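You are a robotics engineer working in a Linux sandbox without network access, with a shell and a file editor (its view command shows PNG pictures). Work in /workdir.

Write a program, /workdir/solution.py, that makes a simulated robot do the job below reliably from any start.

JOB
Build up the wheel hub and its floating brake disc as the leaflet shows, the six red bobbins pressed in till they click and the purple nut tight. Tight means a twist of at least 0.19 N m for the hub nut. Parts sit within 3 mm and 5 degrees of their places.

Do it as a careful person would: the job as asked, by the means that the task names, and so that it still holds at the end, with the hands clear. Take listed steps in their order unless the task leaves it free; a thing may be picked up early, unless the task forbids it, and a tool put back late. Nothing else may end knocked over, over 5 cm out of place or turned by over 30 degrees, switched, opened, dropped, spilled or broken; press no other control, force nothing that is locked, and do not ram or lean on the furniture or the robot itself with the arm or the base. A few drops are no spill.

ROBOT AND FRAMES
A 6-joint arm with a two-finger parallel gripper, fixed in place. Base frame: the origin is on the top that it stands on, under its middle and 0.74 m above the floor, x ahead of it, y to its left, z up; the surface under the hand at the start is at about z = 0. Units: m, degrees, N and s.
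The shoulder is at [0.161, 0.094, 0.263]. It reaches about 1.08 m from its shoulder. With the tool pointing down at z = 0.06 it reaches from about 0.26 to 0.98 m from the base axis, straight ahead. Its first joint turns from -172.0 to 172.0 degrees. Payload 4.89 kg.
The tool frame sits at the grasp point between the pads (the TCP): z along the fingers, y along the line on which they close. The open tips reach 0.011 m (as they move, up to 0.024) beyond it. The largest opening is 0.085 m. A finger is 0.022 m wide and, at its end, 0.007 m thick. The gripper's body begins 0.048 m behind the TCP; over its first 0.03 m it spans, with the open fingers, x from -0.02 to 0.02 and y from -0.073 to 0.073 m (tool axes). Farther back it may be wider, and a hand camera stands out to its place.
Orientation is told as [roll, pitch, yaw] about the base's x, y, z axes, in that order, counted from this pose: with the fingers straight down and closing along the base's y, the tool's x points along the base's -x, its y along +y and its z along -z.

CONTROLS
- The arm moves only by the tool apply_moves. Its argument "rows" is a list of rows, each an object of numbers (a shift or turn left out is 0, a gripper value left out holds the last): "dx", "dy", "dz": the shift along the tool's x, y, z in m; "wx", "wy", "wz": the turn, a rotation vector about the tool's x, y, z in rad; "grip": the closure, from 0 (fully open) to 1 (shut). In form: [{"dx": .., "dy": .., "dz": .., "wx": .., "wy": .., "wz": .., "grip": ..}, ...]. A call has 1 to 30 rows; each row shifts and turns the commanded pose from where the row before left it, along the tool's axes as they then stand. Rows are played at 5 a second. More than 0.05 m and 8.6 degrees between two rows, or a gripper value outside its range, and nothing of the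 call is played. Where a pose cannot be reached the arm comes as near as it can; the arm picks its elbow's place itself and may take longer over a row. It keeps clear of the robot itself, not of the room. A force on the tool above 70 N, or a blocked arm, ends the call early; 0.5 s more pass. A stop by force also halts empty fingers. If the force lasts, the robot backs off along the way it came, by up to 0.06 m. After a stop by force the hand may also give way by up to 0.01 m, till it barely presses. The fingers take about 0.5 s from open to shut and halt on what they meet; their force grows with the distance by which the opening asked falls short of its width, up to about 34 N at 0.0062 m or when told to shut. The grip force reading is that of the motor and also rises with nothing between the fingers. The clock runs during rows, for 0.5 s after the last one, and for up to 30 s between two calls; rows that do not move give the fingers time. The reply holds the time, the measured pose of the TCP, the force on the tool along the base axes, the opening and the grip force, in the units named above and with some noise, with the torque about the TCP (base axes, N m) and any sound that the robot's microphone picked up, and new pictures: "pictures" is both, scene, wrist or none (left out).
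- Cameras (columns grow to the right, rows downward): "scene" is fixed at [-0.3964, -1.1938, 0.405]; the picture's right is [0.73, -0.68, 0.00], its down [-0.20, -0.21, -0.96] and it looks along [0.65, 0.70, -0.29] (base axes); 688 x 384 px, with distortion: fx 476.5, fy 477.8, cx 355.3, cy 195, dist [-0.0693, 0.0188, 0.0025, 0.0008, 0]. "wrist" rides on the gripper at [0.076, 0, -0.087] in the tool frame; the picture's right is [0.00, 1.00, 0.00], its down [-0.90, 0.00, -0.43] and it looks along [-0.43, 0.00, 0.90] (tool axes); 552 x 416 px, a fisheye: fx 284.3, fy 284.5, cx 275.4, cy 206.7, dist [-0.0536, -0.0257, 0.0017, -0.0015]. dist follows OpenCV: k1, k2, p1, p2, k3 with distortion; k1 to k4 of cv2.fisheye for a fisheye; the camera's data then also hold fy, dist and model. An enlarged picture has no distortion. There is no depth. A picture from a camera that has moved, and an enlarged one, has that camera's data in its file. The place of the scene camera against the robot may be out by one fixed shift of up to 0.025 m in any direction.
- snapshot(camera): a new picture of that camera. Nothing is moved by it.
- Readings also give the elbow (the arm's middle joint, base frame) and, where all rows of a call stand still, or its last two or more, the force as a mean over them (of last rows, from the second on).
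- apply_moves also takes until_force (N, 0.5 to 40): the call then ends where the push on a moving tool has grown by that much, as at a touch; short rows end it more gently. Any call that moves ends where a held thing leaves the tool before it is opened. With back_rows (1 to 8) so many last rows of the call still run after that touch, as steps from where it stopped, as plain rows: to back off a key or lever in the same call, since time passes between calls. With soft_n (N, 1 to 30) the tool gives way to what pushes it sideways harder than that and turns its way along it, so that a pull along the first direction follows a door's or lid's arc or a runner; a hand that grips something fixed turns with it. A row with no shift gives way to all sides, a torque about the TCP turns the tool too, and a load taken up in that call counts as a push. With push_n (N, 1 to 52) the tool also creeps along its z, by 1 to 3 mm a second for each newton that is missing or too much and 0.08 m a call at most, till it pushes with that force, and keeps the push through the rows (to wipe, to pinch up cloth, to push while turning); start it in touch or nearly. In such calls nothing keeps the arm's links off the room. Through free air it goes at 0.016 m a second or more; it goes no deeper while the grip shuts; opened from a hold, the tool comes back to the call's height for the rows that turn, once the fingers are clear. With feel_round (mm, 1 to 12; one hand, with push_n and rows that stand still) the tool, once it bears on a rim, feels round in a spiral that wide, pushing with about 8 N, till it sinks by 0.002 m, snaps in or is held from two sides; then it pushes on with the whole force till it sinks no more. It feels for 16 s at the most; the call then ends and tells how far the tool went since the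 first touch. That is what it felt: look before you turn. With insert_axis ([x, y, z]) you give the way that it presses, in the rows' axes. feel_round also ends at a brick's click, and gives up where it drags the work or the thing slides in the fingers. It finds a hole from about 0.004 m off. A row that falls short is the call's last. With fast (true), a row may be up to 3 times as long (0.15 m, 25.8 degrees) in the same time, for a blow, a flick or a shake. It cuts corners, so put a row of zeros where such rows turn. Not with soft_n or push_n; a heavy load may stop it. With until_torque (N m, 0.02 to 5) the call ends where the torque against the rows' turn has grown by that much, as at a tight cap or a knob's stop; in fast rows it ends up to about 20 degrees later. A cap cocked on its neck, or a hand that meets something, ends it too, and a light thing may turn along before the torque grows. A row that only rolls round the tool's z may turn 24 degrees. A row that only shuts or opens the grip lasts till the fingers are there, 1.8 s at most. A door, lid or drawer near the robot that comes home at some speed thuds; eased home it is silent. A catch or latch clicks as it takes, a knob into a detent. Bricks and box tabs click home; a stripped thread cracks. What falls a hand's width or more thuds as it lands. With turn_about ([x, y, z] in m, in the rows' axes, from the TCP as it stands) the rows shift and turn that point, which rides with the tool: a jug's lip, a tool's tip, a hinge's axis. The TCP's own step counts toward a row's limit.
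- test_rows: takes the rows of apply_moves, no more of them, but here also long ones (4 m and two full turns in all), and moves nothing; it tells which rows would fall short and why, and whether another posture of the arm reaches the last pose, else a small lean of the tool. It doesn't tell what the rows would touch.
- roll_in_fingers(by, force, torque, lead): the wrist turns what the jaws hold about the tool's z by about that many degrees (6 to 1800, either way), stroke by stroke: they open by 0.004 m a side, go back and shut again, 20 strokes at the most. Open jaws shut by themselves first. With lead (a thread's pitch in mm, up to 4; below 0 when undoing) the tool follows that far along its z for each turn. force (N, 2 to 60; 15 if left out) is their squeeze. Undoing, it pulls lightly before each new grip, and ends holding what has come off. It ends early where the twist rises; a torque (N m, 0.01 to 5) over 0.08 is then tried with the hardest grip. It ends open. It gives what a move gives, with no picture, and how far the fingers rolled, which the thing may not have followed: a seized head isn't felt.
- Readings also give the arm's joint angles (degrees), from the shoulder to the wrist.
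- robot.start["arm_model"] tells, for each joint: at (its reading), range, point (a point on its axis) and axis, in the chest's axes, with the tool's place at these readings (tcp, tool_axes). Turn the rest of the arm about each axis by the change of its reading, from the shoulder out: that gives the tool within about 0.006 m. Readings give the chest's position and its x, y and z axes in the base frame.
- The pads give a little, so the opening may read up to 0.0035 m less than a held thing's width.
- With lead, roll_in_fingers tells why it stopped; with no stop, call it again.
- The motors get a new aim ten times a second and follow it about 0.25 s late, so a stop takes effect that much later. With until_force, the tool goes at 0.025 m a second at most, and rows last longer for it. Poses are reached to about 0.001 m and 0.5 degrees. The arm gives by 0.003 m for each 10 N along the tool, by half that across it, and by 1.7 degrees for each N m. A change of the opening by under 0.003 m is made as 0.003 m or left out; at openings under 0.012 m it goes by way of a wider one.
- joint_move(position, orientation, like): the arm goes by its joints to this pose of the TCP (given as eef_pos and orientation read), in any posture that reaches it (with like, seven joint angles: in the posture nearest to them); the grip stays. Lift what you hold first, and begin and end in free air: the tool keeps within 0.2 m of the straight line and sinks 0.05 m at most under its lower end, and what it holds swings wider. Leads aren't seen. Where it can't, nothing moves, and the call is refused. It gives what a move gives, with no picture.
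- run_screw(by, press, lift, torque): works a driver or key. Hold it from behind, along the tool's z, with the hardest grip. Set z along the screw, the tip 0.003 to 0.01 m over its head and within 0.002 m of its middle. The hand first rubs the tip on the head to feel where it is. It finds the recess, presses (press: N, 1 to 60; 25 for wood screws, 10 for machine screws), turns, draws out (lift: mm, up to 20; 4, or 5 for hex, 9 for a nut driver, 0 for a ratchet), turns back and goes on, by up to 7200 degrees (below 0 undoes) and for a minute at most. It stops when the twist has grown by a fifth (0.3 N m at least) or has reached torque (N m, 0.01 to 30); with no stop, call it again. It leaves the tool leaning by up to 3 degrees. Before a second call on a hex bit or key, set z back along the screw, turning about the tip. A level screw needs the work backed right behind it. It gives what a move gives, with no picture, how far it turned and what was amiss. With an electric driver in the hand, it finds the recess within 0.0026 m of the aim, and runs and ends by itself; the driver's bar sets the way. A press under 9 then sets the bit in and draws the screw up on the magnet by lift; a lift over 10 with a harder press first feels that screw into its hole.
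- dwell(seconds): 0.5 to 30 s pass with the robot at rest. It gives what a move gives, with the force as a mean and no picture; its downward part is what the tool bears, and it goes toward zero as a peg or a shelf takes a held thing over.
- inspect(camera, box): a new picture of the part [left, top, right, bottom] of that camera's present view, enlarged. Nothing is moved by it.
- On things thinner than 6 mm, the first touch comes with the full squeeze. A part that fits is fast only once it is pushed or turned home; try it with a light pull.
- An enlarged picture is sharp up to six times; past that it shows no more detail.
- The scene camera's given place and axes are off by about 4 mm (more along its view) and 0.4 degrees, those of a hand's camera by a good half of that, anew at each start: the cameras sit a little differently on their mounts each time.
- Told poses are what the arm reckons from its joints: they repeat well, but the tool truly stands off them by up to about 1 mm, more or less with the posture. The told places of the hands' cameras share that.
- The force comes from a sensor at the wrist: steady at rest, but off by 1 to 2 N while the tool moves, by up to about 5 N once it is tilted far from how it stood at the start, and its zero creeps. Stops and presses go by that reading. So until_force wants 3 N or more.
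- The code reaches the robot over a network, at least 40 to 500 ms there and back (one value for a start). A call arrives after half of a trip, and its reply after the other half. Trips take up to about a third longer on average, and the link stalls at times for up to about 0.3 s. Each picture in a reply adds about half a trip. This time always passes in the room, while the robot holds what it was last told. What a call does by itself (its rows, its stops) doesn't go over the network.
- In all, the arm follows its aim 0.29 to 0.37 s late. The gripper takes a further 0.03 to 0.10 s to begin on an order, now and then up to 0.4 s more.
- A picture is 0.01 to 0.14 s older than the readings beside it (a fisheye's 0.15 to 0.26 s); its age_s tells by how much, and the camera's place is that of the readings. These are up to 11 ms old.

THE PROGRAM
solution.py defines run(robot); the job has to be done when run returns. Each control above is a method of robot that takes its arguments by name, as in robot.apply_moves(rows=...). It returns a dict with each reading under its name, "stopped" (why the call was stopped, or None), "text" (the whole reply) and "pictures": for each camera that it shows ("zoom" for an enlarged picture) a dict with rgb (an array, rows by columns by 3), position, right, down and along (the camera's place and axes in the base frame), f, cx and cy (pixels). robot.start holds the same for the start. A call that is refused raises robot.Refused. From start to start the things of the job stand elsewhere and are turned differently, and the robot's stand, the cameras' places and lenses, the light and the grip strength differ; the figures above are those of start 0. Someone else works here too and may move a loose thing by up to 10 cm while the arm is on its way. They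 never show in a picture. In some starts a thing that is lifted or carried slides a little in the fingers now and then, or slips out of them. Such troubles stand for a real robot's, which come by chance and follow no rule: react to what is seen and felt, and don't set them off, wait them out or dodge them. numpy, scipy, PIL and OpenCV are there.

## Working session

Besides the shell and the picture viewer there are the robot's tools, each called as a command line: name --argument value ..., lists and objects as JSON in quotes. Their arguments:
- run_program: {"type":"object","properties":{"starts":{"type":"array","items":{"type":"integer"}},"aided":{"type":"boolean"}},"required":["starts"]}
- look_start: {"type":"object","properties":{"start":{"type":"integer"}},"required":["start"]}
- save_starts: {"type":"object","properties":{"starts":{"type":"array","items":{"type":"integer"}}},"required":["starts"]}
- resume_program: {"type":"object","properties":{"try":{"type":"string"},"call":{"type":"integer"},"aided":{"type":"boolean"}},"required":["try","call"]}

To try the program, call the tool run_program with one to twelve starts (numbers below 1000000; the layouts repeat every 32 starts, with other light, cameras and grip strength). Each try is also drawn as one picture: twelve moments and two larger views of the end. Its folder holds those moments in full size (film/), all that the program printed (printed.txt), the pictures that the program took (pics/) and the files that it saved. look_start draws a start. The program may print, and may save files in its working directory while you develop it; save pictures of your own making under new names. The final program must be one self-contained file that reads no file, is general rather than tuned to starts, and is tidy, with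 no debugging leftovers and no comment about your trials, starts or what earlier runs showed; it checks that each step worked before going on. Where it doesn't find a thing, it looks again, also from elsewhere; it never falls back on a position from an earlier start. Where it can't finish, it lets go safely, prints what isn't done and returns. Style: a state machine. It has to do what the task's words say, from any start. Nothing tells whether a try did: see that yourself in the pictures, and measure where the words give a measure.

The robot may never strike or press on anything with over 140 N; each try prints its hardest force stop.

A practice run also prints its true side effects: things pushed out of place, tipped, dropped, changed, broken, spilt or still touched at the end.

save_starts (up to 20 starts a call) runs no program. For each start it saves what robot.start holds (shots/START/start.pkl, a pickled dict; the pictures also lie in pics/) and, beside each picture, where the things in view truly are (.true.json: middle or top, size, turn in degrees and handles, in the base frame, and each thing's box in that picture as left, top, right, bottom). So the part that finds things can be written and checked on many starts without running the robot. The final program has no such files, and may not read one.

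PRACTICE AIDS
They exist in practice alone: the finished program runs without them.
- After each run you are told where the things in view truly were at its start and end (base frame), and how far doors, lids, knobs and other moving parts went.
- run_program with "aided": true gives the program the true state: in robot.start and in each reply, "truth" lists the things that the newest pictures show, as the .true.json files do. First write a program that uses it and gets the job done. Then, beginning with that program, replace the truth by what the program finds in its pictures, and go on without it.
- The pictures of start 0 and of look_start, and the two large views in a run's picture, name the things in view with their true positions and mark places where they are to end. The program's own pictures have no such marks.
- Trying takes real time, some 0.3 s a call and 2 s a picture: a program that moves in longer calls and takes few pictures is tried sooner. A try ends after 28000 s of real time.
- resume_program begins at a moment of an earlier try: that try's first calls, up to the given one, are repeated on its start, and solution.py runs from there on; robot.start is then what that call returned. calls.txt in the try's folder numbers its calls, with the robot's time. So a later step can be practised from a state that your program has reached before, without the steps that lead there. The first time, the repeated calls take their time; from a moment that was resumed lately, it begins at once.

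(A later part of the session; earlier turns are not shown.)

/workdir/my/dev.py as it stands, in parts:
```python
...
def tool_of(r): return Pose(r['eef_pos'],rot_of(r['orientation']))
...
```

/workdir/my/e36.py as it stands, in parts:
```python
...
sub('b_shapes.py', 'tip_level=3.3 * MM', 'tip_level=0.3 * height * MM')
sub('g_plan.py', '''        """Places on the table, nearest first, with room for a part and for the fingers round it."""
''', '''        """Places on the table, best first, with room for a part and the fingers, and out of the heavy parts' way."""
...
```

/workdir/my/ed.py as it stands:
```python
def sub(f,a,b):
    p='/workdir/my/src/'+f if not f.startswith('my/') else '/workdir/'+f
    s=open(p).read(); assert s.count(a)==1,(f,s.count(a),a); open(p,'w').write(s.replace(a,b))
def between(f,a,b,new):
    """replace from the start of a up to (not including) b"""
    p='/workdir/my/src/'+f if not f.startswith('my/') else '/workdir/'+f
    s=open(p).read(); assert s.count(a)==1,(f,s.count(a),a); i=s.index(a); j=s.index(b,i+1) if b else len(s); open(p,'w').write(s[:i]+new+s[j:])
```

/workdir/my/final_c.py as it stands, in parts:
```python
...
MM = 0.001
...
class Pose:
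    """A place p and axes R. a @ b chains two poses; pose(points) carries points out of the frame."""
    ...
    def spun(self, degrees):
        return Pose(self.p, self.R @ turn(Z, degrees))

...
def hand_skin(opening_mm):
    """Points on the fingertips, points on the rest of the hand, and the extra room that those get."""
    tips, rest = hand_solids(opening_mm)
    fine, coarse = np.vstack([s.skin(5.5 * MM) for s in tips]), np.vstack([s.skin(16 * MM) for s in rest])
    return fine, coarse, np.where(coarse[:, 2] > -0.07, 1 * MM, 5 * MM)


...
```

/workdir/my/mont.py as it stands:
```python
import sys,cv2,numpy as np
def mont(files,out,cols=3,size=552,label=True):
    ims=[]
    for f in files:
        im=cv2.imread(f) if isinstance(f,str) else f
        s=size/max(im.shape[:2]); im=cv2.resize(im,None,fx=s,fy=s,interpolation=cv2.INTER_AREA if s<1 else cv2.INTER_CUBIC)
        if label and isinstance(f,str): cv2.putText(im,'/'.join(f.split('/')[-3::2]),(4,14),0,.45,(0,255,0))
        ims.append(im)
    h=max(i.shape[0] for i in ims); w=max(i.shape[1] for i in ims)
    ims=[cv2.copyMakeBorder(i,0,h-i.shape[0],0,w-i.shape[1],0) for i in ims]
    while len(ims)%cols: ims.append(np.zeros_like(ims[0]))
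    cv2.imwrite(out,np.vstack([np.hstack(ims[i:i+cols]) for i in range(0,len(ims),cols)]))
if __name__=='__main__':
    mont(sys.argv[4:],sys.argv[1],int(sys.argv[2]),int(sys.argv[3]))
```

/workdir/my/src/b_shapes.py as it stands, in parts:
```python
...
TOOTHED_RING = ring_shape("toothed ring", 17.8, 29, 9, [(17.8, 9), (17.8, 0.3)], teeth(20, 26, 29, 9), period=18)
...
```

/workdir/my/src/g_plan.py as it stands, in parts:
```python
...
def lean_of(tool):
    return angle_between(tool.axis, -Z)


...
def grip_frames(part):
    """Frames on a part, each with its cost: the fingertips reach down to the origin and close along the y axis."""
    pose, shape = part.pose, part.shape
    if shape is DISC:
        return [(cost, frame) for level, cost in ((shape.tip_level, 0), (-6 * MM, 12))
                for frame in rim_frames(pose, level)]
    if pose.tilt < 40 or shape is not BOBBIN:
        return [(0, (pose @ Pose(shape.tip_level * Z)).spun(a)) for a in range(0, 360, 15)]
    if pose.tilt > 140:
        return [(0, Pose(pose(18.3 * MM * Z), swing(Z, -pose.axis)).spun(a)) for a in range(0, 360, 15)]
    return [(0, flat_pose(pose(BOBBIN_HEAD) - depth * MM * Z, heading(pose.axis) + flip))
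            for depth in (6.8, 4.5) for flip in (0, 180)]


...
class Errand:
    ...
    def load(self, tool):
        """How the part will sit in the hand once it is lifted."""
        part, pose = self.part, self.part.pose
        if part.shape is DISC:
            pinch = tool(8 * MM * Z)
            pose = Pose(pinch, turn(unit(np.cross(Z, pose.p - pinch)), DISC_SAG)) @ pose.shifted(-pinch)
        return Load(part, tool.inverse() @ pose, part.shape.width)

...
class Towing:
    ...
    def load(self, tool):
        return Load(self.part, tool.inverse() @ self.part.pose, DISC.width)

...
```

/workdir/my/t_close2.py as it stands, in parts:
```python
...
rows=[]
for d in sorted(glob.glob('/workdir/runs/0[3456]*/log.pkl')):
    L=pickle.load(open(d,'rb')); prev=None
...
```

run_program --starts '[364,365,366,367,368,369,370,371,372,373,374,375]' --aided false

```text
start 364: the program ran to its end; ended at 1485 s after 627 calls; force stops 0; side effects: none; picture: runs/061_start364/film.png
truly, at the start (base frame, m): disc carrier middle [0.265, -0.687, 0.01], turned -57.0 degrees; floating brake disc middle [0.238, -0.167, 0.024], turned -110.0 degrees; toothed ring middle [0.004, -0.538, 0.005], turned 82.0 degrees; wheel bearing middle [0.437, -0.914, 0.005], turned -80.0 degrees; bearing spacer middle [0.274, -0.84, 0.008], turned -175.0 degrees; wheel bearing middle [0.118, -0.743, 0.005], turned -171.0 degrees; disc bobbin middle [0.194, -0.389, 0.01], turned -141.0 degrees; disc bobbin middle [0.19, -0.563, 0.01], turned 96.0 degrees; disc bobbin middle [0.188, -0.511, 0.01], turned 128.0 degrees; disc bobbin middle [0.396, -0.544, 0.01], turned -81.0 degrees; disc bobbin middle [0.045, -0.606, 0.01], turned -175.0 degrees; disc bobbin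 middle [0.208, -0.351, 0.01], turned 1.0 degrees; hub nut middle [0.087, -0.886, 0.006], turned 43.0 degrees; leaflet middle [0.525, -0.491, 0.133], turned -90.0 degrees
truly, at the end (base frame, m): disc carrier middle [0.28, -0.46, 0.046], turned -90.0 degrees; floating brake disc middle [0.28, -0.46, 0.043], turned -30.0 degrees; toothed ring middle [0.28, -0.46, 0.06], turned 88.0 degrees; wheel bearing middle [0.28, -0.46, 0.094], turned -82.0 degrees; bearing spacer middle [0.28, -0.46, 0.082], turned -176.0 degrees; wheel bearing middle [0.28, -0.46, 0.069], turned -170.0 degrees; disc bobbin middle [0.335, -0.429, 0.045], turned -140.0 degrees; disc bobbin middle [0.225, -0.491, 0.045], turned 96.0 degrees; disc bobbin middle [0.279, -0.523, 0.045], turned 171.0 degrees; disc bobbin middle [0.334, -0.492, 0.045], turned -81.0 degrees; disc bobbin middle [0.225, -0.428, 0.045], turned -175.0 degrees; disc bobbin middle [0.28, -0.397, 0.045], turned 1.0 degrees; hub nut middle [0.28, -0.46, 0.106], turned 48.0 degrees; bobbin board middle [0.13, -0.46, 0.009], turned -90.0 degrees; leaflet middle [0.525, -0.491, 0.133], turned -90.0 degrees
The hub is built up: all six bobbins have clicked

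start 365: the program ran to its end; ended at 1308 s after 621 calls; force stops 0; side effects: none; picture: runs/061_start365/film.png
truly, at the start (base frame, m): disc carrier middle [0.368, -0.713, 0.01], turned -89.0 degrees; floating brake disc middle [0.321, -0.167, 0.024], turned -81.0 degrees; toothed ring middle [0.142, -0.693, 0.005], turned 57.0 degrees; wheel bearing middle [0.142, -0.845, 0.005], turned -178.0 degrees; bearing spacer middle [0.378, -0.892, 0.008], turned 175.0 degrees; wheel bearing middle [0.25, -0.923, 0.005], turned -77.0 degrees; disc bobbin middle [0.107, -0.376, 0.01], turned 97.0 degrees; disc bobbin middle [0.131, -0.567, 0.01], turned -119.0 degrees; disc bobbin middle [0.246, -0.683, 0.01], turned 155.0 degrees; disc bobbin middle [0.439, -0.532, 0.01], turned -104.0 degrees; disc bobbin middle [0.393, -0.576, 0.01], turned 168.0 degrees; disc bobbin middle [0.235, -0.568, 0.01], turned -164.0 degrees; hub nut middle [0.492, -0.883, 0.006], turned -42.0 degrees
truly, at the end (base frame, m): disc carrier middle [0.33, -0.46, 0.046], turned -90.0 degrees; floating brake disc middle [0.33, -0.46, 0.043], turned -90.0 degrees; toothed ring middle [0.33, -0.46, 0.06], turned 52.0 degrees; wheel bearing middle [0.33, -0.46, 0.069], turned -177.0 degrees; bearing spacer middle [0.33, -0.46, 0.082], turned 173.0 degrees; wheel bearing middle [0.33, -0.46, 0.094], turned -78.0 degrees; disc bobbin middle [0.385, -0.429, 0.045], turned 97.0 degrees; disc bobbin middle [0.276, -0.428, 0.045], turned -119.0 degrees; disc bobbin middle [0.33, -0.523, 0.045], turned 155.0 degrees; disc bobbin middle [0.33, -0.397, 0.045], turned -134.0 degrees; disc bobbin middle [0.384, -0.492, 0.045], turned 123.0 degrees; disc bobbin middle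 [0.275, -0.491, 0.045], turned -164.0 degrees; hub nut middle [0.33, -0.46, 0.106], turned -40.0 degrees; leaflet middle [0.584, -0.471, 0.133], turned -91.0 degrees; bobbin board middle [0.18, -0.46, 0.009], turned -90.0 degrees; disc rest middle [0.321, -0.167, 0.011], turned -89.0 degrees
The hub is built up: all six bobbins have clicked

start 366: the program ran to its end; ended at 1388 s after 663 calls; force stops 0; side effects: none; picture: runs/061_start366/film.png
truly, at the start (base frame, m): disc carrier middle [0.057, 0.683, 0.01], turned 105.0 degrees; floating brake disc middle [0.243, 0.175, 0.024], turned 78.0 degrees; toothed ring middle [0.323, 0.678, 0.005], turned 163.0 degrees; wheel bearing middle [0.089, 0.897, 0.005], turned 94.0 degrees; bearing spacer middle [0.365, 0.539, 0.008], turned -55.0 degrees; wheel bearing middle [0.289, 0.814, 0.005], turned 5.0 degrees; disc bobbin middle [0.206, 0.576, 0.01], turned -5.0 degrees; disc bobbin middle [0.21, 0.693, 0.01], turned 10.0 degrees; disc bobbin middle [0.2, 0.733, 0.01], turned -173.0 degrees; disc bobbin middle [-0.007, 0.471, 0.01], turned 117.0 degrees; disc bobbin middle [0.06, 0.562, 0.01], turned -129.0 degrees; disc bobbin middle [0.244, 0.65, 0.01], turned 88.0 degrees; hub nut middle [0.006, 0.91, 0.006], turned 18.0 degrees; bobbin board middle [0.269, 0.46, 0.009], turned 90.0 degrees
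truly, at the end (base frame, m): disc carrier middle [0.119, 0.46, 0.046], turned 90.0 degrees; floating brake disc middle [0.119, 0.46, 0.043], turned 90.0 degrees; toothed ring middle [0.119, 0.46, 0.06], turned 161.0 degrees; wheel bearing middle [0.119, 0.46, 0.094], turned 93.0 degrees; bearing spacer middle [0.119, 0.46, 0.082], turned -55.0 degrees; wheel bearing middle [0.119, 0.46, 0.069], turned 5.0 degrees; disc bobbin middle [0.173, 0.492, 0.046], turned -5.0 degrees; disc bobbin middle [0.064, 0.491, 0.046], turned 24.0 degrees; disc bobbin middle [0.174, 0.429, 0.046], turned -173.0 degrees; disc bobbin middle [0.119, 0.397, 0.046], turned 27.0 degrees; disc bobbin middle [0.064, 0.428, 0.046], turned 40.0 degrees; disc bobbin middle [0.119, 0.523, 0.046], turned 87.0 degrees; hub nut middle [0.119, 0.46, 0.106], turned 14.0 degrees; leaflet middle [-0.14, 0.46, 0.133], turned 90.0 degrees; bobbin board middle [0.269, 0.46, 0.009], turned 90.0 degrees; disc rest middle [0.243, 0.175, 0.011], turned 70.0 degrees
lift: the bobbin slipped out of the fingers | lift: the arm did not get through (stopped in row 1 | The hub is built up: all six bobbins have clicked

start 367: the program ran to its end; ended at 2213 s after 1101 calls; force stops 0; side effects: none; picture: runs/061_start367/film.png
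truly, at the start (base frame, m): disc carrier middle [0.322, -0.553, 0.01], turned 143.0 degrees; floating brake disc middle [0.256, -0.141, 0.024], turned -90.0 degrees; toothed ring middle [0.438, -0.403, 0.005], turned 105.0 degrees; wheel bearing middle [0.49, -0.853, 0.005], turned 106.0 degrees; bearing spacer middle [0.288, -0.875, 0.008], turned 166.0 degrees; wheel bearing middle [0.323, -0.735, 0.005], turned -8.0 degrees; disc bobbin middle [0.32, -0.301, 0.01], turned 59.0 degrees; disc bobbin middle [0.04, -0.387, 0.01], turned -130.0 degrees; disc bobbin middle [0.437, -0.33, 0.01], turned 103.0 degrees; disc bobbin middle [0.263, -0.34, 0.018], turned 160.0 degrees; disc bobbin middle [0.33, -0.674, 0.01], turned 155.0 degrees; disc bobbin middle [0.252, -0.677, 0.01], turned 11.0 degrees; hub nut middle [0.04, -0.681, 0.006], turned -60.0 degrees; leaflet middle [0.589, -0.41, 0.133], turned -90.0 degrees; disc rest middle [0.256, -0.141, 0.011], turned -98.0 degrees
truly, at the end (base frame, m): disc carrier middle [0.33, -0.41, 0.046], turned 150.0 degrees; floating brake disc middle [0.33, -0.41, 0.043], turned 90.0 degrees; toothed ring middle [0.33, -0.41, 0.06], turned 106.0 degrees; wheel bearing middle [0.33, -0.41, 0.094], turned 105.0 degrees; bearing spacer middle [0.33, -0.41, 0.082], turned 167.0 degrees; wheel bearing middle [0.33, -0.41, 0.069], turned -9.0 degrees; disc bobbin middle [0.276, -0.378, 0.045], turned -150.0 degrees; disc bobbin middle [0.275, -0.441, 0.045], turned -129.0 degrees; disc bobbin middle [0.385, -0.379, 0.045], turned -173.0 degrees; disc bobbin middle [0.33, -0.347, 0.045], turned 160.0 degrees; disc bobbin middle [0.33, -0.473, 0.045], turned 170.0 degrees; disc bobbin middle [0.385, -0.442, 0.045], turned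 12.0 degrees; hub nut middle [0.33, -0.41, 0.106], turned -58.0 degrees; bobbin board middle [0.18, -0.41, 0.009], turned -90.0 degrees; disc rest middle [0.256, -0.141, 0.011], turned -98.0 degrees; leaflet middle [0.589, -0.41, 0.133], turned -90.0 degrees
carry: the bobbin slipped out of the fingers | carry: the bobbin slipped out of the fingers | carry: there is no way to put the bobbin down | lift: the toothed ring slipped out of the fingers | carry: the toothed ring slipped out of the fingers | The hub is built up: all six bobbins have clicked

start 368: the program ran to its end; ended at 1353 s after 638 calls; force stops 0; side effects: none; picture: runs/061_start368/film.png
truly, at the start (base frame, m): disc carrier middle [0.346, -0.607, 0.01], turned -74.0 degrees; floating brake disc middle [0.293, -0.129, 0.024], turned -103.0 degrees; toothed ring middle [0.143, -0.553, 0.005], turned -70.0 degrees; wheel bearing middle [0.011, -0.638, 0.005], turned -9.0 degrees; bearing spacer middle [0.259, -0.465, 0.008], turned 89.0 degrees; wheel bearing middle [0.111, -0.718, 0.005], turned -95.0 degrees; disc bobbin middle [0.372, -0.297, 0.01], turned 1.0 degrees; disc bobbin middle [0.19, -0.678, 0.01], turned -138.0 degrees; disc bobbin middle [0.179, -0.359, 0.01], turned 154.0 degrees; disc bobbin middle [0.402, -0.453, 0.01], turned 64.0 degrees; disc bobbin middle [0.079, -0.536, 0.01], turned 127.0 degrees; disc bobbin middle [0.228, -0.567, 0.01], turned 98.0 degrees; hub nut middle [0.574, -0.751, 0.006], turned -36.0 degrees; leaflet middle [0.539, -0.36, 0.133], turned -90.0 degrees
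truly, at the end (base frame, m): disc carrier middle [0.28, -0.36, 0.046], turned -90.0 degrees; floating brake disc middle [0.28, -0.36, 0.043], turned -90.0 degrees; toothed ring middle [0.28, -0.36, 0.06], turned -74.0 degrees; wheel bearing middle [0.28, -0.36, 0.069], turned -9.0 degrees; bearing spacer middle [0.28, -0.36, 0.082], turned 90.0 degrees; wheel bearing middle [0.28, -0.36, 0.094], turned -96.0 degrees; disc bobbin middle [0.334, -0.328, 0.045], turned 20.0 degrees; disc bobbin middle [0.28, -0.423, 0.045], turned -138.0 degrees; disc bobbin middle [0.28, -0.297, 0.045], turned 140.0 degrees; disc bobbin middle [0.335, -0.391, 0.045], turned 62.0 degrees; disc bobbin middle [0.225, -0.329, 0.045], turned 127.0 degrees; disc bobbin middle [0.226, -0.392, 0.045], turned 97.0 degrees; hub nut middle [0.28, -0.36, 0.106], turned -28.0 degrees; leaflet middle [0.539, -0.36, 0.133], turned -90.0 degrees; bobbin board middle [0.13, -0.36, 0.009], turned -90.0 degrees; disc rest middle [0.294, -0.129, 0.011], turned -111.0 degrees
lift: the bearing slipped out of the fingers | The hub is built up: all six bobbins have clicked

start 369: the program ran to its end; ended at 1206 s after 598 calls; force stops 0; side effects: none; picture: runs/061_start369/film.png
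truly, at the start (base frame, m): disc carrier middle [0.379, -0.799, 0.01], turned 160.0 degrees; floating brake disc middle [0.264, -0.118, 0.024], turned -67.0 degrees; toothed ring middle [0.409, -0.652, 0.005], turned -8.0 degrees; wheel bearing middle [0.083, -0.686, 0.005], turned 167.0 degrees; bearing spacer middle [0.084, -0.474, 0.008], turned -95.0 degrees; wheel bearing middle [0.157, -0.595, 0.005], turned -102.0 degrees; disc bobbin middle [0.27, -0.392, 0.018], turned 132.0 degrees; disc bobbin middle [0.358, -0.579, 0.01], turned 28.0 degrees; disc bobbin middle [0.289, -0.549, 0.01], turned -50.0 degrees; disc bobbin middle [0.031, -0.621, 0.01], turned 28.0 degrees; disc bobbin middle [0.252, -0.621, 0.01], turned 122.0 degrees; disc bobbin middle [0.27, -0.502, 0.01], turned -103.0 degrees; hub nut middle [0.562, -0.678, 0.006], turned -11.0 degrees; bobbin board middle [0.18, -0.41, 0.009], turned -90.0 degrees; disc rest middle [0.264, -0.118, 0.011], turned -75.0 degrees; leaflet middle [0.589, -0.41, 0.133], turned -90.0 degrees
truly, at the end (base frame, m): disc carrier middle [0.33, -0.41, 0.046], turned 150.0 degrees; floating brake disc middle [0.331, -0.41, 0.043], turned -150.0 degrees; toothed ring middle [0.33, -0.41, 0.06], turned -2.0 degrees; wheel bearing middle [0.33, -0.41, 0.094], turned 166.0 degrees; bearing spacer middle [0.33, -0.41, 0.082], turned -95.0 degrees; wheel bearing middle [0.33, -0.41, 0.069], turned -104.0 degrees; disc bobbin middle [0.331, -0.347, 0.045], turned 132.0 degrees; disc bobbin middle [0.385, -0.442, 0.045], turned 27.0 degrees; disc bobbin middle [0.33, -0.473, 0.045], turned -51.0 degrees; disc bobbin middle [0.385, -0.379, 0.045], turned 58.0 degrees; disc bobbin middle [0.275, -0.441, 0.045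], turned 120.0 degrees; disc bobbin middle [0.276, -0.378, 0.045], turned -89.0 degrees; hub nut middle [0.33, -0.41, 0.106], turned -4.0 degrees; leaflet middle [0.589, -0.41, 0.133], turned -90.0 degrees; bobbin board middle [0.18, -0.41, 0.009], turned -90.0 degrees; disc rest middle [0.264, -0.118, 0.011], turned -75.0 degrees
The hub is built up: all six bobbins have clicked

start 370: the program ran to its end; ended at 1364 s after 670 calls; force stops 0; side effects: none; picture: runs/061_start370/film.png
truly, at the start (base frame, m): disc carrier middle [0.323, -0.607, 0.01], turned -88.0 degrees; floating brake disc middle [0.314, -0.166, 0.024], turned -99.0 degrees; toothed ring middle [0.011, -0.411, 0.005], turned 114.0 degrees; wheel bearing middle [0.082, -0.703, 0.005], turned 118.0 degrees; bearing spacer middle [0.412, -0.867, 0.008], turned -140.0 degrees; wheel bearing middle [0.182, -0.73, 0.005], turned -150.0 degrees; disc bobbin middle [0.392, -0.411, 0.01], turned 53.0 degrees; disc bobbin middle [0.222, -0.626, 0.01], turned -101.0 degrees; disc bobbin middle [0.313, -0.355, 0.018], turned 157.0 degrees; disc bobbin middle [0.221, -0.524, 0.01], turned 124.0 degrees; disc bobbin middle [0.16, -0.572, 0.01], turned -76.0 degrees; disc bobbin middle [0.098, -0.241, 0.01], turned 134.0 degrees; hub nut middle [0.502, -0.71, 0.006], turned -68.0 degrees; leaflet middle [0.539, -0.41, 0.133], turned -90.0 degrees
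truly, at the end (base frame, m): disc carrier middle [0.28, -0.41, 0.046], turned -90.0 degrees; floating brake disc middle [0.28, -0.41, 0.043], turned -30.0 degrees; toothed ring middle [0.28, -0.41, 0.06], turned 121.0 degrees; wheel bearing middle [0.28, -0.41, 0.094], turned 119.0 degrees; bearing spacer middle [0.28, -0.41, 0.082], turned -140.0 degrees; wheel bearing middle [0.28, -0.41, 0.069], turned -149.0 degrees; disc bobbin middle [0.335, -0.379, 0.045], turned 39.0 degrees; disc bobbin middle [0.28, -0.473, 0.045], turned -57.0 degrees; disc bobbin middle [0.28, -0.347, 0.045], turned 157.0 degrees; disc bobbin middle [0.226, -0.378, 0.045], turned 124.0 degrees; disc bobbin middle [0.225, -0.441, 0.045], turned -75.0 degrees; disc bobbin middle [0.334, -0.442, 0.045], turned 118.0 degrees; hub nut middle [0.28, -0.41, 0.106], turned -69.0 degrees; leaflet middle [0.539, -0.41, 0.133], turned -90.0 degrees; bobbin board middle [0.13, -0.41, 0.009], turned -90.0 degrees; disc rest middle [0.314, -0.166, 0.011], turned -107.0 degrees
The hub is built up: all six bobbins have clicked

start 371: the program ran to its end; ended at 1135 s after 544 calls; force stops 0; side effects: none; picture: runs/061_start371/film.png
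truly, at the start (base frame, m): disc carrier middle [0.724, -0.256, 0.01], turned 136.0 degrees; floating brake disc middle [0.3, 0.099, 0.024], turned -40.0 degrees; toothed ring middle [0.84, -0.074, 0.005], turned -122.0 degrees; wheel bearing middle [0.419, -0.435, 0.005], turned -49.0 degrees; bearing spacer middle [0.735, -0.453, 0.008], turned -33.0 degrees; wheel bearing middle [0.935, -0.184, 0.005], turned 148.0 degrees; disc bobbin middle [0.34, -0.363, 0.01], turned -7.0 degrees; disc bobbin middle [0.584, -0.273, 0.01], turned 89.0 degrees; disc bobbin middle [0.38, -0.029, 0.01], turned -173.0 degrees; disc bobbin middle [0.605, -0.206, 0.01], turned -16.0 degrees; disc bobbin middle [0.635, -0.444, 0.01], turned -74.0 degrees; disc bobbin middle [0.672, -0.162, 0.01], turned 71.0 degrees; hub nut middle [0.833, -0.384, 0.006], turned -76.0 degrees; bobbin board middle [0.417, -0.233, 0.009], turned -45.0 degrees
truly, at the end (base frame, m): disc carrier middle [0.523, -0.127, 0.046], turned -165.0 degrees; floating brake disc middle [0.523, -0.127, 0.043], turned 15.0 degrees; toothed ring middle [0.524, -0.127, 0.06], turned -128.0 degrees; wheel bearing middle [0.523, -0.128, 0.069], turned -49.0 degrees; bearing spacer middle [0.524, -0.127, 0.082], turned -32.0 degrees; wheel bearing middle [0.524, -0.127, 0.094], turned 150.0 degrees; disc bobbin middle [0.539, -0.066, 0.045], turned 7.0 degrees; disc bobbin middle [0.568, -0.172, 0.045], turned 89.0 degrees; disc bobbin middle [0.462, -0.144, 0.045], turned -168.0 degrees; disc bobbin middle [0.507, -0.188, 0.045], turned -17.0 degrees; disc bobbin middle [0.479, -0.083, 0.045], turned -75.0 degrees; disc bobbin middle [0.584, -0.111, 0.045], turned 71.0 degrees; hub nut middle [0.523, -0.127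, 0.106], turned -76.0 degrees; leaflet middle [0.616, 0.099, 0.133], turned -45.0 degrees; bobbin board middle [0.417, -0.233, 0.009], turned -45.0 degrees; disc rest middle [0.301, 0.1, 0.011], turned -48.0 degrees
The hub is built up: all six bobbins have clicked

start 372: the program ran to its end; ended at 1632 s after 718 calls; force stops 0; side effects: none; picture: runs/061_start372/film.png
truly, at the start (base frame, m): disc carrier middle [0.357, -0.62, 0.01], turned -90.0 degrees; floating brake disc middle [0.297, -0.135, 0.024], turned -81.0 degrees; toothed ring middle [0.06, -0.454, 0.005], turned 120.0 degrees; wheel bearing middle [0.115, -0.708, 0.005], turned 95.0 degrees; bearing spacer middle [0.316, -0.86, 0.008], turned -53.0 degrees; wheel bearing middle [0.35, -0.749, 0.005], turned 150.0 degrees; disc bobbin middle [0.397, -0.502, 0.01], turned -26.0 degrees; disc bobbin middle [0.1, -0.39, 0.01], turned 179.0 degrees; disc bobbin middle [0.274, -0.36, 0.018], turned -4.0 degrees; disc bobbin middle [0.44, -0.226, 0.01], turned -48.0 degrees; disc bobbin middle [0.213, -0.594, 0.01], turned -130.0 degrees; disc bobbin middle [0.261, -0.525, 0.01], turned 150.0 degrees; hub nut middle [0.436, -0.764, 0.006], turned 78.0 degrees; bobbin board middle [0.18, -0.41, 0.009], turned -90.0 degrees
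truly, at the end (base frame, m): disc carrier middle [0.33, -0.41, 0.046], turned -90.0 degrees; floating brake disc middle [0.33, -0.411, 0.043], turned -30.0 degrees; toothed ring middle [0.33, -0.41, 0.06], turned 124.0 degrees; wheel bearing middle [0.33, -0.41, 0.094], turned 93.0 degrees; bearing spacer middle [0.33, -0.41, 0.082], turned -54.0 degrees; wheel bearing middle [0.33, -0.41, 0.069], turned 151.0 degrees; disc bobbin middle [0.385, -0.441, 0.045], turned 4.0 degrees; disc bobbin middle [0.275, -0.379, 0.045], turned 178.0 degrees; disc bobbin middle [0.33, -0.347, 0.045], turned -4.0 degrees; disc bobbin middle [0.384, -0.378, 0.045], turned -48.0 degrees; disc bobbin middle [0.331, -0.473, 0.045], turned -130.0 degrees; disc bobbin middle [0.276, -0.442, 0.045], turned 149.0 degrees; hub nut middle [0.33, -0.41, 0.106], turned 79.0 degrees; leaflet middle [0.589, -0.41, 0.133], turned -90.0 degrees; bobbin board middle [0.18, -0.41, 0.009], turned -90.0 degrees; disc rest middle [0.298, -0.135, 0.011], turned -89.0 degrees
pick: the fingers did not get hold of the carrier | lift: the toothed ring slipped out of the fingers | lift: the toothed ring slipped out of the fingers | The hub is built up: all six bobbins have clicked

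start 373: the program ran to its end; ended at 1327 s after 615 calls; force stops 0; side effects: none; picture: runs/061_start373/film.png
truly, at the start (base frame, m): disc carrier middle [0.379, -0.675, 0.01], turned -85.0 degrees; floating brake disc middle [0.253, -0.157, 0.024], turned -106.0 degrees; toothed ring middle [0.263, -0.884, 0.005], turned 124.0 degrees; wheel bearing middle [0.132, -0.644, 0.005], turned 91.0 degrees; bearing spacer middle [0.437, -0.879, 0.008], turned -103.0 degrees; wheel bearing middle [0.35, -0.82, 0.005], turned -90.0 degrees; disc bobbin middle [0.026, -0.511, 0.01], turned 174.0 degrees; disc bobbin middle [0.348, -0.569, 0.01], turned -100.0 degrees; disc bobbin middle [0.446, -0.553, 0.01], turned -161.0 degrees; disc bobbin middle [0.156, -0.76, 0.01], turned 138.0 degrees; disc bobbin middle [0.26, -0.571, 0.01], turned 118.0 degrees; disc bobbin middle [0.468, -0.815, 0.01], turned -4.0 degrees; hub nut middle [0.563, -0.791, 0.006], turned 22.0 degrees; leaflet middle [0.589, -0.46, 0.133], turned -90.0 degrees; bobbin board middle [0.18, -0.46, 0.009], turned -90.0 degrees; disc rest middle [0.253, -0.157, 0.011], turned -114.0 degrees
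truly, at the end (base frame, m): disc carrier middle [0.33, -0.46, 0.046], turned -90.0 degrees; floating brake disc middle [0.33, -0.46, 0.043], turned -30.0 degrees; toothed ring middle [0.33, -0.46, 0.06], turned 125.0 degrees; wheel bearing middle [0.33, -0.46, 0.069], turned 91.0 degrees; bearing spacer middle [0.33, -0.46, 0.082], turned -104.0 degrees; wheel bearing middle [0.33, -0.46, 0.094], turned -90.0 degrees; disc bobbin middle [0.33, -0.397, 0.045], turned 174.0 degrees; disc bobbin middle [0.33, -0.523, 0.045], turned -101.0 degrees; disc bobbin middle [0.385, -0.491, 0.045], turned -162.0 degrees; disc bobbin middle [0.276, -0.428, 0.045], turned -177.0 degrees; disc bobbin middle [0.275, -0.491, 0.045], turned 132.0 degrees; disc bobbin middle [0.385, -0.428, 0.045], turned 10.0 degrees; hub nut middle [0.33, -0.46, 0.106], turned 30.0 degrees; bobbin board middle [0.18, -0.46, 0.009], turned -90.0 degrees; disc rest middle [0.253, -0.157, 0.011], turned -114.0 degrees
The hub is built up: all six bobbins have clicked

start 374: the program ran to its end; ended at 1482 s after 761 calls; force stops 0; side effects: none; picture: runs/061_start374/film.png
truly, at the start (base frame, m): disc carrier middle [0.343, -0.668, 0.01], turned -176.0 degrees; floating brake disc middle [0.324, -0.173, 0.024], turned -104.0 degrees; toothed ring middle [0.288, -0.841, 0.005], turned 14.0 degrees; wheel bearing middle [0.196, -0.731, 0.005], turned -170.0 degrees; bearing spacer middle [0.391, -0.92, 0.008], turned 54.0 degrees; wheel bearing middle [0.495, -0.725, 0.005], turned -46.0 degrees; disc bobbin middle [0.319, -0.552, 0.01], turned -145.0 degrees; disc bobbin middle [0.108, -0.283, 0.01], turned -17.0 degrees; disc bobbin middle [0.38, -0.407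, 0.018], turned -9.0 degrees; disc bobbin middle [0.371, -0.567, 0.01], turned 49.0 degrees; disc bobbin middle [0.049, -0.526, 0.01], turned -177.0 degrees; disc bobbin middle [0.054, -0.432, 0.01], turned -167.0 degrees; hub nut middle [0.509, -0.927, 0.006], turned -16.0 degrees
truly, at the end (base frame, m): disc carrier middle [0.33, -0.46, 0.046], turned -90.0 degrees; floating brake disc middle [0.33, -0.46, 0.043], turned -30.0 degrees; toothed ring middle [0.33, -0.46, 0.06], turned 15.0 degrees; wheel bearing middle [0.33, -0.46, 0.069], turned -167.0 degrees; bearing spacer middle [0.33, -0.46, 0.082], turned 53.0 degrees; wheel bearing middle [0.33, -0.46, 0.094], turned -48.0 degrees; disc bobbin middle [0.275, -0.491, 0.045], turned -132.0 degrees; disc bobbin middle [0.33, -0.397, 0.045], turned 163.0 degrees; disc bobbin middle [0.385, -0.429, 0.045], turned -8.0 degrees; disc bobbin middle [0.384, -0.492, 0.045], turned 48.0 degrees; disc bobbin middle [0.275, -0.428, 0.045], turned -179.0 degrees; disc bobbin middle [0.33, -0.523, 0.045], turned -167.0 degrees; hub nut middle [0.33, -0.46, 0.106], turned -15.0 degrees; leaflet middle [0.577, -0.437, 0.133], turned -89.0 degrees; bobbin board middle [0.18, -0.46, 0.009], turned -90.0 degrees; disc rest middle [0.324, -0.173, 0.011], turned -112.0 degrees
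examine: the bobbin is not where it was seen | The hub is built up: all six bobbins have clicked

start 375: the program ran to its end; ended at 1190 s after 578 calls; force stops 0; side effects: none; picture: runs/061_start375/film.png
truly, at the start (base frame, m): disc carrier middle [0.682, -0.201, 0.01], turned 139.0 degrees; floating brake disc middle [0.285, 0.139, 0.024], turned -37.0 degrees; toothed ring middle [0.842, -0.446, 0.005], turned -43.0 degrees; wheel bearing middle [0.919, -0.15, 0.005], turned -169.0 degrees; bearing spacer middle [0.944, -0.316, 0.008], turned 112.0 degrees; wheel bearing middle [0.811, -0.335, 0.005], turned -82.0 degrees; disc bobbin middle [0.358, -0.243, 0.01], turned -77.0 degrees; disc bobbin middle [0.647, -0.018, 0.01], turned -128.0 degrees; disc bobbin middle [0.37, 0.005, 0.01], turned -15.0 degrees; disc bobbin middle [0.619, -0.046, 0.01], turned -85.0 degrees; disc bobbin middle [0.493, 0.054, 0.01], turned -95.0 degrees; disc bobbin middle [0.548, -0.274, 0.01], turned -173.0 degrees; hub nut middle [0.843, -0.103, 0.006], turned 113.0 degrees; bobbin board middle [0.417, -0.163, 0.009], turned -45.0 degrees
truly, at the end (base frame, m): disc carrier middle [0.523, -0.056, 0.046], turned -165.0 degrees; floating brake disc middle [0.523, -0.056, 0.043], turned -45.0 degrees; toothed ring middle [0.523, -0.057, 0.06], turned -38.0 degrees; wheel bearing middle [0.523, -0.056, 0.094], turned -169.0 degrees; bearing spacer middle [0.523, -0.056, 0.082], turned 112.0 degrees; wheel bearing middle [0.523, -0.057, 0.069], turned -81.0 degrees; disc bobbin middle [0.462, -0.073, 0.045], turned -77.0 degrees; disc bobbin middle [0.568, -0.101, 0.045], turned -128.0 degrees; disc bobbin middle [0.479, -0.012,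 0.045], turned -15.0 degrees; disc bobbin middle [0.584, -0.04, 0.045], turned -85.0 degrees; disc bobbin middle [0.539, 0.005, 0.045], turned -111.0 degrees; disc bobbin middle [0.507, -0.117, 0.045], turned -173.0 degrees; hub nut middle [0.523, -0.057, 0.106], turned 119.0 degrees; bobbin board middle [0.417, -0.163, 0.009], turned -45.0 degrees
The hub is built up: all six bobbins have clicked
```

```bash
cd /workdir/my; cat > t_slips.py <<'E'
from replay import *
import glob,os,collections
for grp in ('03[4-9]*','04[0-3]*','05[01]*','06[0-9]*'):
    c=collections.Counter(); ds=[d for d in glob.glob('/workdir/runs/'+grp)]
    for d in ds:
        f=d+'/dev.txt' if os.path.exists(d+'/dev.txt') else d+'/printed.txt'
        for l in open(f):
            if l.startswith('Hitch') and ('slipped' in l or 'turned in' in l): c[l.split()[2][:4]+'.'+l.split()[4][:4]]+=1
    print(grp,len(ds),dict(c))
for d in sorted(glob.glob('/workdir/runs/06[0-9]*')):
    run=os.path.basename(d); L=pickle.load(open(d+'/log.pkl','rb'))
    for n,(a,k,r) in enumerate(L):
        if a=='dwell':
            j=max(i for i in range(n) if L[i][0]=='apply_moves' and len(L[i][1]['rows'])==1 and L[i][1]['rows'][0].get('grip')==1.0)
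            c=L[j][2]; t=tool_of(c); tips=t(hand_skin(max(0,round(c['opening']/MM)))[0])
            p=L[n-1][2]
            print(run[-3:],n,'closed#',j,'w',c['opening'],'Fg',c['grasp_force'],'tipz %.1f lean %.0f'%(tips[:,2].min()*1000,lean_of(t)),'Fz',c['contact_force'][2],'| lost at z',p['eef_pos'][2],'w',p['opening'],(p['stopped'] or '')[:18])
E
python3 t_slips.py; python3 health.py '061_*'
```

```text
03[4-9]* 46 {'carr.carr': 1, 'carr.bear': 6, 'carr.bobb': 4, 'lift.carr': 2, 'carr.toot': 1, 'lift.bear': 1, 'carr.brak': 2, 'carr.spac': 3, 'lift.brak': 2, 'lowe.carr': 1}
04[0-3]* 24 {'carr.carr': 1, 'carr.brak': 4, 'lift.bear': 1, 'carr.bear': 2, 'lift.carr': 2, 'carr.toot': 2, 'lift.toot': 2, 'drag.bobb': 1, 'carr.bobb': 1}
05[01]* 12 {'carr.bear': 1, 'carr.nut': 1, 'carr.bobb': 1}
06[0-9]* 24 {'lift.toot': 3, 'carr.carr': 2, 'carr.brak': 2, 'carr.bobb': 2, 'carr.toot': 1, 'lift.bear': 2, 'lift.bobb': 1}
357 123 closed# 119 w 0.054 Fg 35.9 tipz 12.6 lean 0 Fz 4.6 | lost at z 0.1629 w 0.0 stopped in row 11:
357 197 closed# 189 w 0.0239 Fg 36.2 tipz 10.3 lean 0 Fz 0.3 | lost at z 0.1604 w 0.0148 stopped in row 6: 
358 169 closed# 163 w 0.0242 Fg 35.5 tipz 9.5 lean 0 Fz 0.6 | lost at z 0.0866 w 0.0 stopped in row 3: 
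359 74 closed# 72 w 0.054 Fg 33.8 tipz 2.7 lean 0 Fz 0.3 | lost at z 0.0567 w 0.0089 stopped in row 8: 
359 137 closed# 133 w 0.054 Fg 33.7 tipz 11.7 lean 0 Fz -0.1 | lost at z 0.1635 w 0.0 stopped in row 17:
366 55 closed# 53 w 0.0168 Fg 37.9 tipz 12.6 lean 0 Fz 0.7 | lost at z 0.0718 w 0.0 stopped in row 8: 
367 102 closed# 98 w 0.0168 Fg 28.9 tipz 12.7 lean 0 Fz 0.1 | lost at z 0.0922 w 0.0 stopped in row 16:
367 138 closed# 134 w 0.0168 Fg 28.7 tipz 12.1 lean 0 Fz 0.4 | lost at z 0.1366 w 0.0 stopped in row 19:
367 870 closed# 868 w 0.0561 Fg 29.0 tipz 2.1 lean 0 Fz 0.6 | lost at z 0.0564 w 0.0125 stopped in row 8: 
367 906 closed# 902 w 0.0581 Fg 28.7 tipz 3.2 lean 0 Fz 1.5 | lost at z 0.1535 w 0.0 stopped in row 12:
368 532 closed# 530 w 0.0548 Fg 36.5 tipz 2.1 lean 0 Fz 1.1 | lost at z 0.0568 w 0.0238 stopped in row 7: 
372 463 closed# 461 w 0.0563 Fg 29.3 tipz 5.3 lean 20 Fz 9.3 | lost at z 0.0456 w 0.0 stopped in row 5: 
372 501 closed# 499 w 0.0563 Fg 29.6 tipz 5.3 lean 20 Fz 6.8 | lost at z 0.0375 w 0.0 stopped in row 4: 
061_start364 low13 park5 press6/6@30 roll-T surv1 srch0 F: fit:
061_start365 low14 park3 press6/6@30 roll-T surv1 srch0 F: fit:
061_start366 low13 park3 press6/6@34 roll-T surv3 srch0 F: fit:
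061_start367 low13 park19 press6/6@34 roll-T surv6 srch0 F: fit: rec.bobb.55 rec.bobb.49
061_start368 low13 park3 press6/6@33 roll-T surv2 srch0 F: fit:
061_start369 low13 park2 press6/6@33 roll-T surv1 srch0 F: fit:
061_start370 low14 park5 press6/6@31 roll-T surv1 srch0 F: fit:
061_start371 low13 park1 press6/6@26 roll-T surv1 srch0 F: fit:
061_start372 low13 park4 press6/6@31 roll-T surv4 srch0 F: fit:
061_start373 low13 park3 press6/6@30 roll-TT surv1 srch0 F: fit:
061_start374 low13 park8 press6/6@30 roll-T surv2 srch0 F: fit: rec.bobb.00 rec.bobb.00
061_start375 low13 park3 press6/6@27 roll-T surv1 srch0 F: fit:
```

```bash
cd /workdir/my; cat > t_close3.py <<'E'
from dev import *
rows=[]
for d in sorted(glob.glob('/workdir/runs/0[3456]*/log.pkl')):
    L=pickle.load(open(d,'rb')); prev=None
    for n,(a,k,r) in enumerate(L):
        if a=='apply_moves' and len(k['rows'])==1 and k['rows'][0].get('grip')==1.0 and prev is not None and prev['opening']>0.055 and prev['eef_pos'][2]<0.03:
            t=tool_of(prev); w=round((prev['opening']-0.0148)/MM); tips=t(hand_skin(w)[0])
            lost=n+2<len(L) and L[n+2][0]=='dwell' or r['opening']<0.04
            rows.append((d.split('/')[-2].replace('_start','_'),n,prev['opening']*1000,r['opening']*1000,tips[:,2].min()*1000,lean_of(t),r['contact_force'][2]-prev['contact_force'][2],lost))
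        if 'eef_pos' in r and a=='apply_moves': prev=r
R=[r for r in rows if 71.5<r[2]<74]
print('toothed leaning: run n w tipz lean Fz lost')
for r in sorted((r for r in R if r[5]>5),key=lambda r:(round(r[5]/10),r[4])): print(' ',r[0],r[1],*np.round(r[3:7],1),'LOST'*int(r[7]))
print('upright',len([r for r in R if r[5]<5]),[(r[0],*np.round(r[3:7],1).tolist()) for r in R if r[5]<5 and (r[7] or r[6]>3.5)])
O=[r for r in rows if r[2]<=71.5]
print('others leaning',len([r for r in O if r[5]>5]),[(r[0],*np.round(r[3:7],1).tolist(),r[7]) for r in O if (r[7] or r[6]>3.5)])
E
python3 t_close3.py
```

```text
toothed leaning: run n w tipz lean Fz lost
  038_117 464 56.8 0.9 10.2 0.2 
  047_339 505 57.7 1.1 9.8 -0.2 
  037_102 436 58.0 1.5 10.2 -0.1 
  047_333 572 57.8 1.6 9.9 0.2 
  041_326 486 56.4 1.9 9.9 -0.5 
  038_116 460 57.8 2.0 10.2 -0.1 
  037_53 431 58.0 2.4 10.0 0.2 
  038_132 502 55.9 2.4 10.3 0.3 
  037_100 615 57.6 2.6 10.0 0.1 
  047_341 553 56.8 2.6 9.8 -0.1 
  061_373 433 57.6 2.6 10.2 0.2 
  041_324 455 57.8 3.1 10.0 -0.1 
  061_371 381 57.7 3.2 9.9 -0.1 
  038_115 383 57.7 3.2 10.2 0.4 
  060_358 457 58.1 3.3 10.0 0.1 
  036_21 429 57.5 3.6 10.0 0.7 
  060_356 564 55.9 3.6 10.4 0.3 
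  060_356 529 9.2 4.6 10.0 17.8 LOST
  036_20 472 58.0 2.0 19.8 -0.6 
  037_108 444 55.9 2.1 19.7 0.1 
  051_345 462 56.7 2.1 20.0 1.0 
  061_372 535 57.0 2.9 19.8 0.1 
  041_320 508 57.0 2.9 20.0 0.0 
  061_364 425 56.4 3.1 19.9 0.6 
  061_372 461 56.3 3.4 19.8 8.7 LOST
  061_372 499 56.3 3.6 20.1 6.4 LOST
  060_352 448 56.6 4.1 19.9 0.5 
  038_114 498 56.1 2.0 29.9 -0.1 
  037_103 442 56.8 2.7 30.0 0.2 
  061_370 458 55.9 3.0 30.0 0.4 
  035_18 471 56.3 3.0 30.1 2.7 
  041_327 493 56.9 3.1 29.7 2.1 
  060_359 590 57.2 4.0 30.2 3.1 
upright 75 [('041_322', 56.0, 3.3, 0.2, -0.2), ('041_327', 57.3, 2.3, 0.3, 0.1), ('061_367', 56.1, 2.5, 0.1, 0.3)]
others leaning 75 [('035_10', 53.6, 0.9, 0.2, 0.0, True), ('041_323', 54.0, 2.1, 0.1, -0.3, True), ('047_323', 54.7, 3.4, 0.2, -0.2, True), ('047_333', 48.6, 3.2, 29.9, -0.2, True), ('060_359', 54.0, 2.5, 0.1, 0.0, True), ('061_368', 43.9, 4.0, 0.1, 3.7, False), ('061_368', 54.8, 1.7, 0.3, 0.9, True)]
```

```bash
cd /workdir/my; cat > e37.py <<'E'
from ed import *
sub('g_plan.py', '''        return [(0, (pose @ Pose(shape.tip_level * Z)).spun(a)) for a in range(0, 360, 15)]
''', '''        step = shape.period if shape is TOOTHED_RING else 15        # between two teeth the pads would ride up
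        return [(0, (pose @ Pose(shape.tip_level * Z)).spun(a)) for a in range(0, 360, step)]
''')
E
python3 e37.py; python3 - <<'E'
from replay import *
def around(run,key,a,b):
    t=open(f'/workdir/runs/{run}/dev.txt').read().splitlines(); i=[k for k,l in enumerate(t) if key in l][0]; print('\n'.join(x[:135] for x in t[i-a:i+b] if 'leaflet' not in x)); print()
around('061_start366','did not get through',7,3)
around('061_start372','did not get hold',4,7)
t=open('/workdir/runs/061_start373/dev.txt').read().splitlines(); print('\n'.join(x[:150] for x in t[-14:]))
E
```

```text
   rec carr (118.4,460.3,36.0)y-30.2t0.0 d=[0.4,0.2,-1.2] a=0.2 s=0.84
#135 290s examine brake disc
   rec brak (242.4,175.4,22.0)y17.7t0.0 d=[1.0,0.9,-0.2] a=0.0 s=1.00
#142 307s approach brake disc
   fit lean 0 yaw -102 open 40 cost 0
   ref brak (242.5,176.1,22.0)y17.6t0.0 d=[0.1,0.7,0.0] a=0.0 s=0.81
      #150 p=[0.3272, 0.1577, 0.0352] F=[1.3, 0.0, 1.1] M=[0.06, 0.31, 0.0] stopped in row 1: the force on the tool changed by as much 
Hitch in lift: the arm did not get through (stopped in row 1: the force on the tool changed by as much as was asked; the commanded pose
#150 320s recover brake disc
      #151 p=[0.3271, 0.1578, 0.0346] F=[-0.7, 0.0, 0.3] M=[0.01, -0.36, 0.02] stopped in row 3: the force on the tool changed by as mu

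#112 266s approach carrier
   fit lean 0 yaw -61 open 68 cost 0
   ref carr (357.5,-619.4,0.6)y29.5t0.0 d=[0.2,0.2,0.0] a=0.0 s=0.71
      #117 p=[0.3576, -0.619, 0.0353] F=[-1.1, -1.0, 2.0] M=[0.07, -0.08, 0.01] stopped in row 14: the force on the tool changed by as 
Hitch in pick: the fingers did not get hold of the carrier
#118 278s recover carrier
#119 282s survey carrier
#140 321s take_stock carrier
   carr[415,-604,1] brak[296,-136,23] bobb[470,-690,1] bobb[98,-390,1] bobb[440,-228,1] bobb[492,-110,1] bobb[228,-708,1] bobb[214,-594
#140 321s examine carrier

   left at (331.7,-459.1,107.1)y-0.2t0.5 goal (331.9,-458.9,105.5)y0.0t0.0
#572 1132s examine nut
   rec nut (332.0,-459.0,106.0)y-1.2t0.4 d=[0.3,0.1,-1.2] a=0.8 s=0.94
#579 1142s tighten nut
      #584 p=[0.3303, -0.459, 0.1288] F=[-0.1, 0.2, -0.3] M=[-0.01, 0.01, 0.0] 
      #585 p=[0.3303, -0.4589, 0.1287] F=[0.5, 0.4, -0.9] M=[-0.05, 0.07, -0.01] the twist at the wrist rose to the torque asked for
   rec nut (331.7,-457.2,101.4)y7.0t1.1 d=[-0.2,1.8,-2.6] a=1.1 s=0.68
#593 1277s examine nut
   rec nut (331.8,-458.8,99.6)y7.1t0.8 d=[0.1,-1.6,-1.7] a=0.8 s=0.93
#599 1285s tighten nut
      #604 p=[0.3307, -0.4598, 0.1257] F=[-0.4, 0.5, 0.0] M=[-0.06, -0.04, 0.04] the twist at the wrist rose to the torque asked for
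   rec nut (331.5,-458.8,100.0)y3.1t0.9 d=[-0.3,0.0,-1.0] a=0.9 s=0.97
#612 1318s withdraw nut
The hub is built up: all six bobbins have clicked and the nut is tight.
```

```bash
cd /workdir/my; grep -v "leaflet\|^      #\|ref \|survey\|take_stock\|recover\| carry \| approach \| examine " ../runs/061_start367/dev.txt | cut -c1-75 | sed 's/ d=.*//; s/ goal.*//; s/ open.*//' | awk '/lower carrier/{exit} {printf "%s |", $0}' | sed 's/  */ /g' | cut -c1-3200
```

```text
#0 0s seek_hub |#23 35s calibrate | hub (330.1,-411.3,0.0)y-0.1t0.0 mount [ 3.1 0.2 -1.9] [-0.05 -0.01 0.1 | carr[322,-553,0] brak[256,-141,22] bobb[252,-677,0] bobb[330,-675,0] bob | rec bobb (263.2,-341.7,7.6)y0.0t0.1 | park lean 0 yaw -120 |#57 130s park bobbin | left at (411.0,-231.5,-0.3)y-0.0t0.4 | rec toot (437.7,-404.3,0.1)y-0.7t0.1 | park lean 0 yaw 29 |#78 172s park toothed ring | left at (429.5,-691.9,-0.2)y-1.4t0.1 | rec bobb (320.0,-302.4,-0.5)y-0.0t0.0 | park lean 0 yaw -135 |Hitch in carry: the bobbin slipped out of the fingers | carr[320,-554,0] brak[255,-142,22] bobb[252,-679,0] bobb[328,-675,0] bob | rec bobb (436.6,-331.1,-0.6)y0.0t0.1 | park lean 0 yaw -105 |Hitch in carry: the bobbin slipped out of the fingers | carr[322,-553,0] brak[257,-141,22] bobb[252,-677,0] bobb[330,-675,0] bob | rec carr (321.5,-553.5,-0.1)y23.2t0.1 | fit lean 0 yaw -187 |
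```

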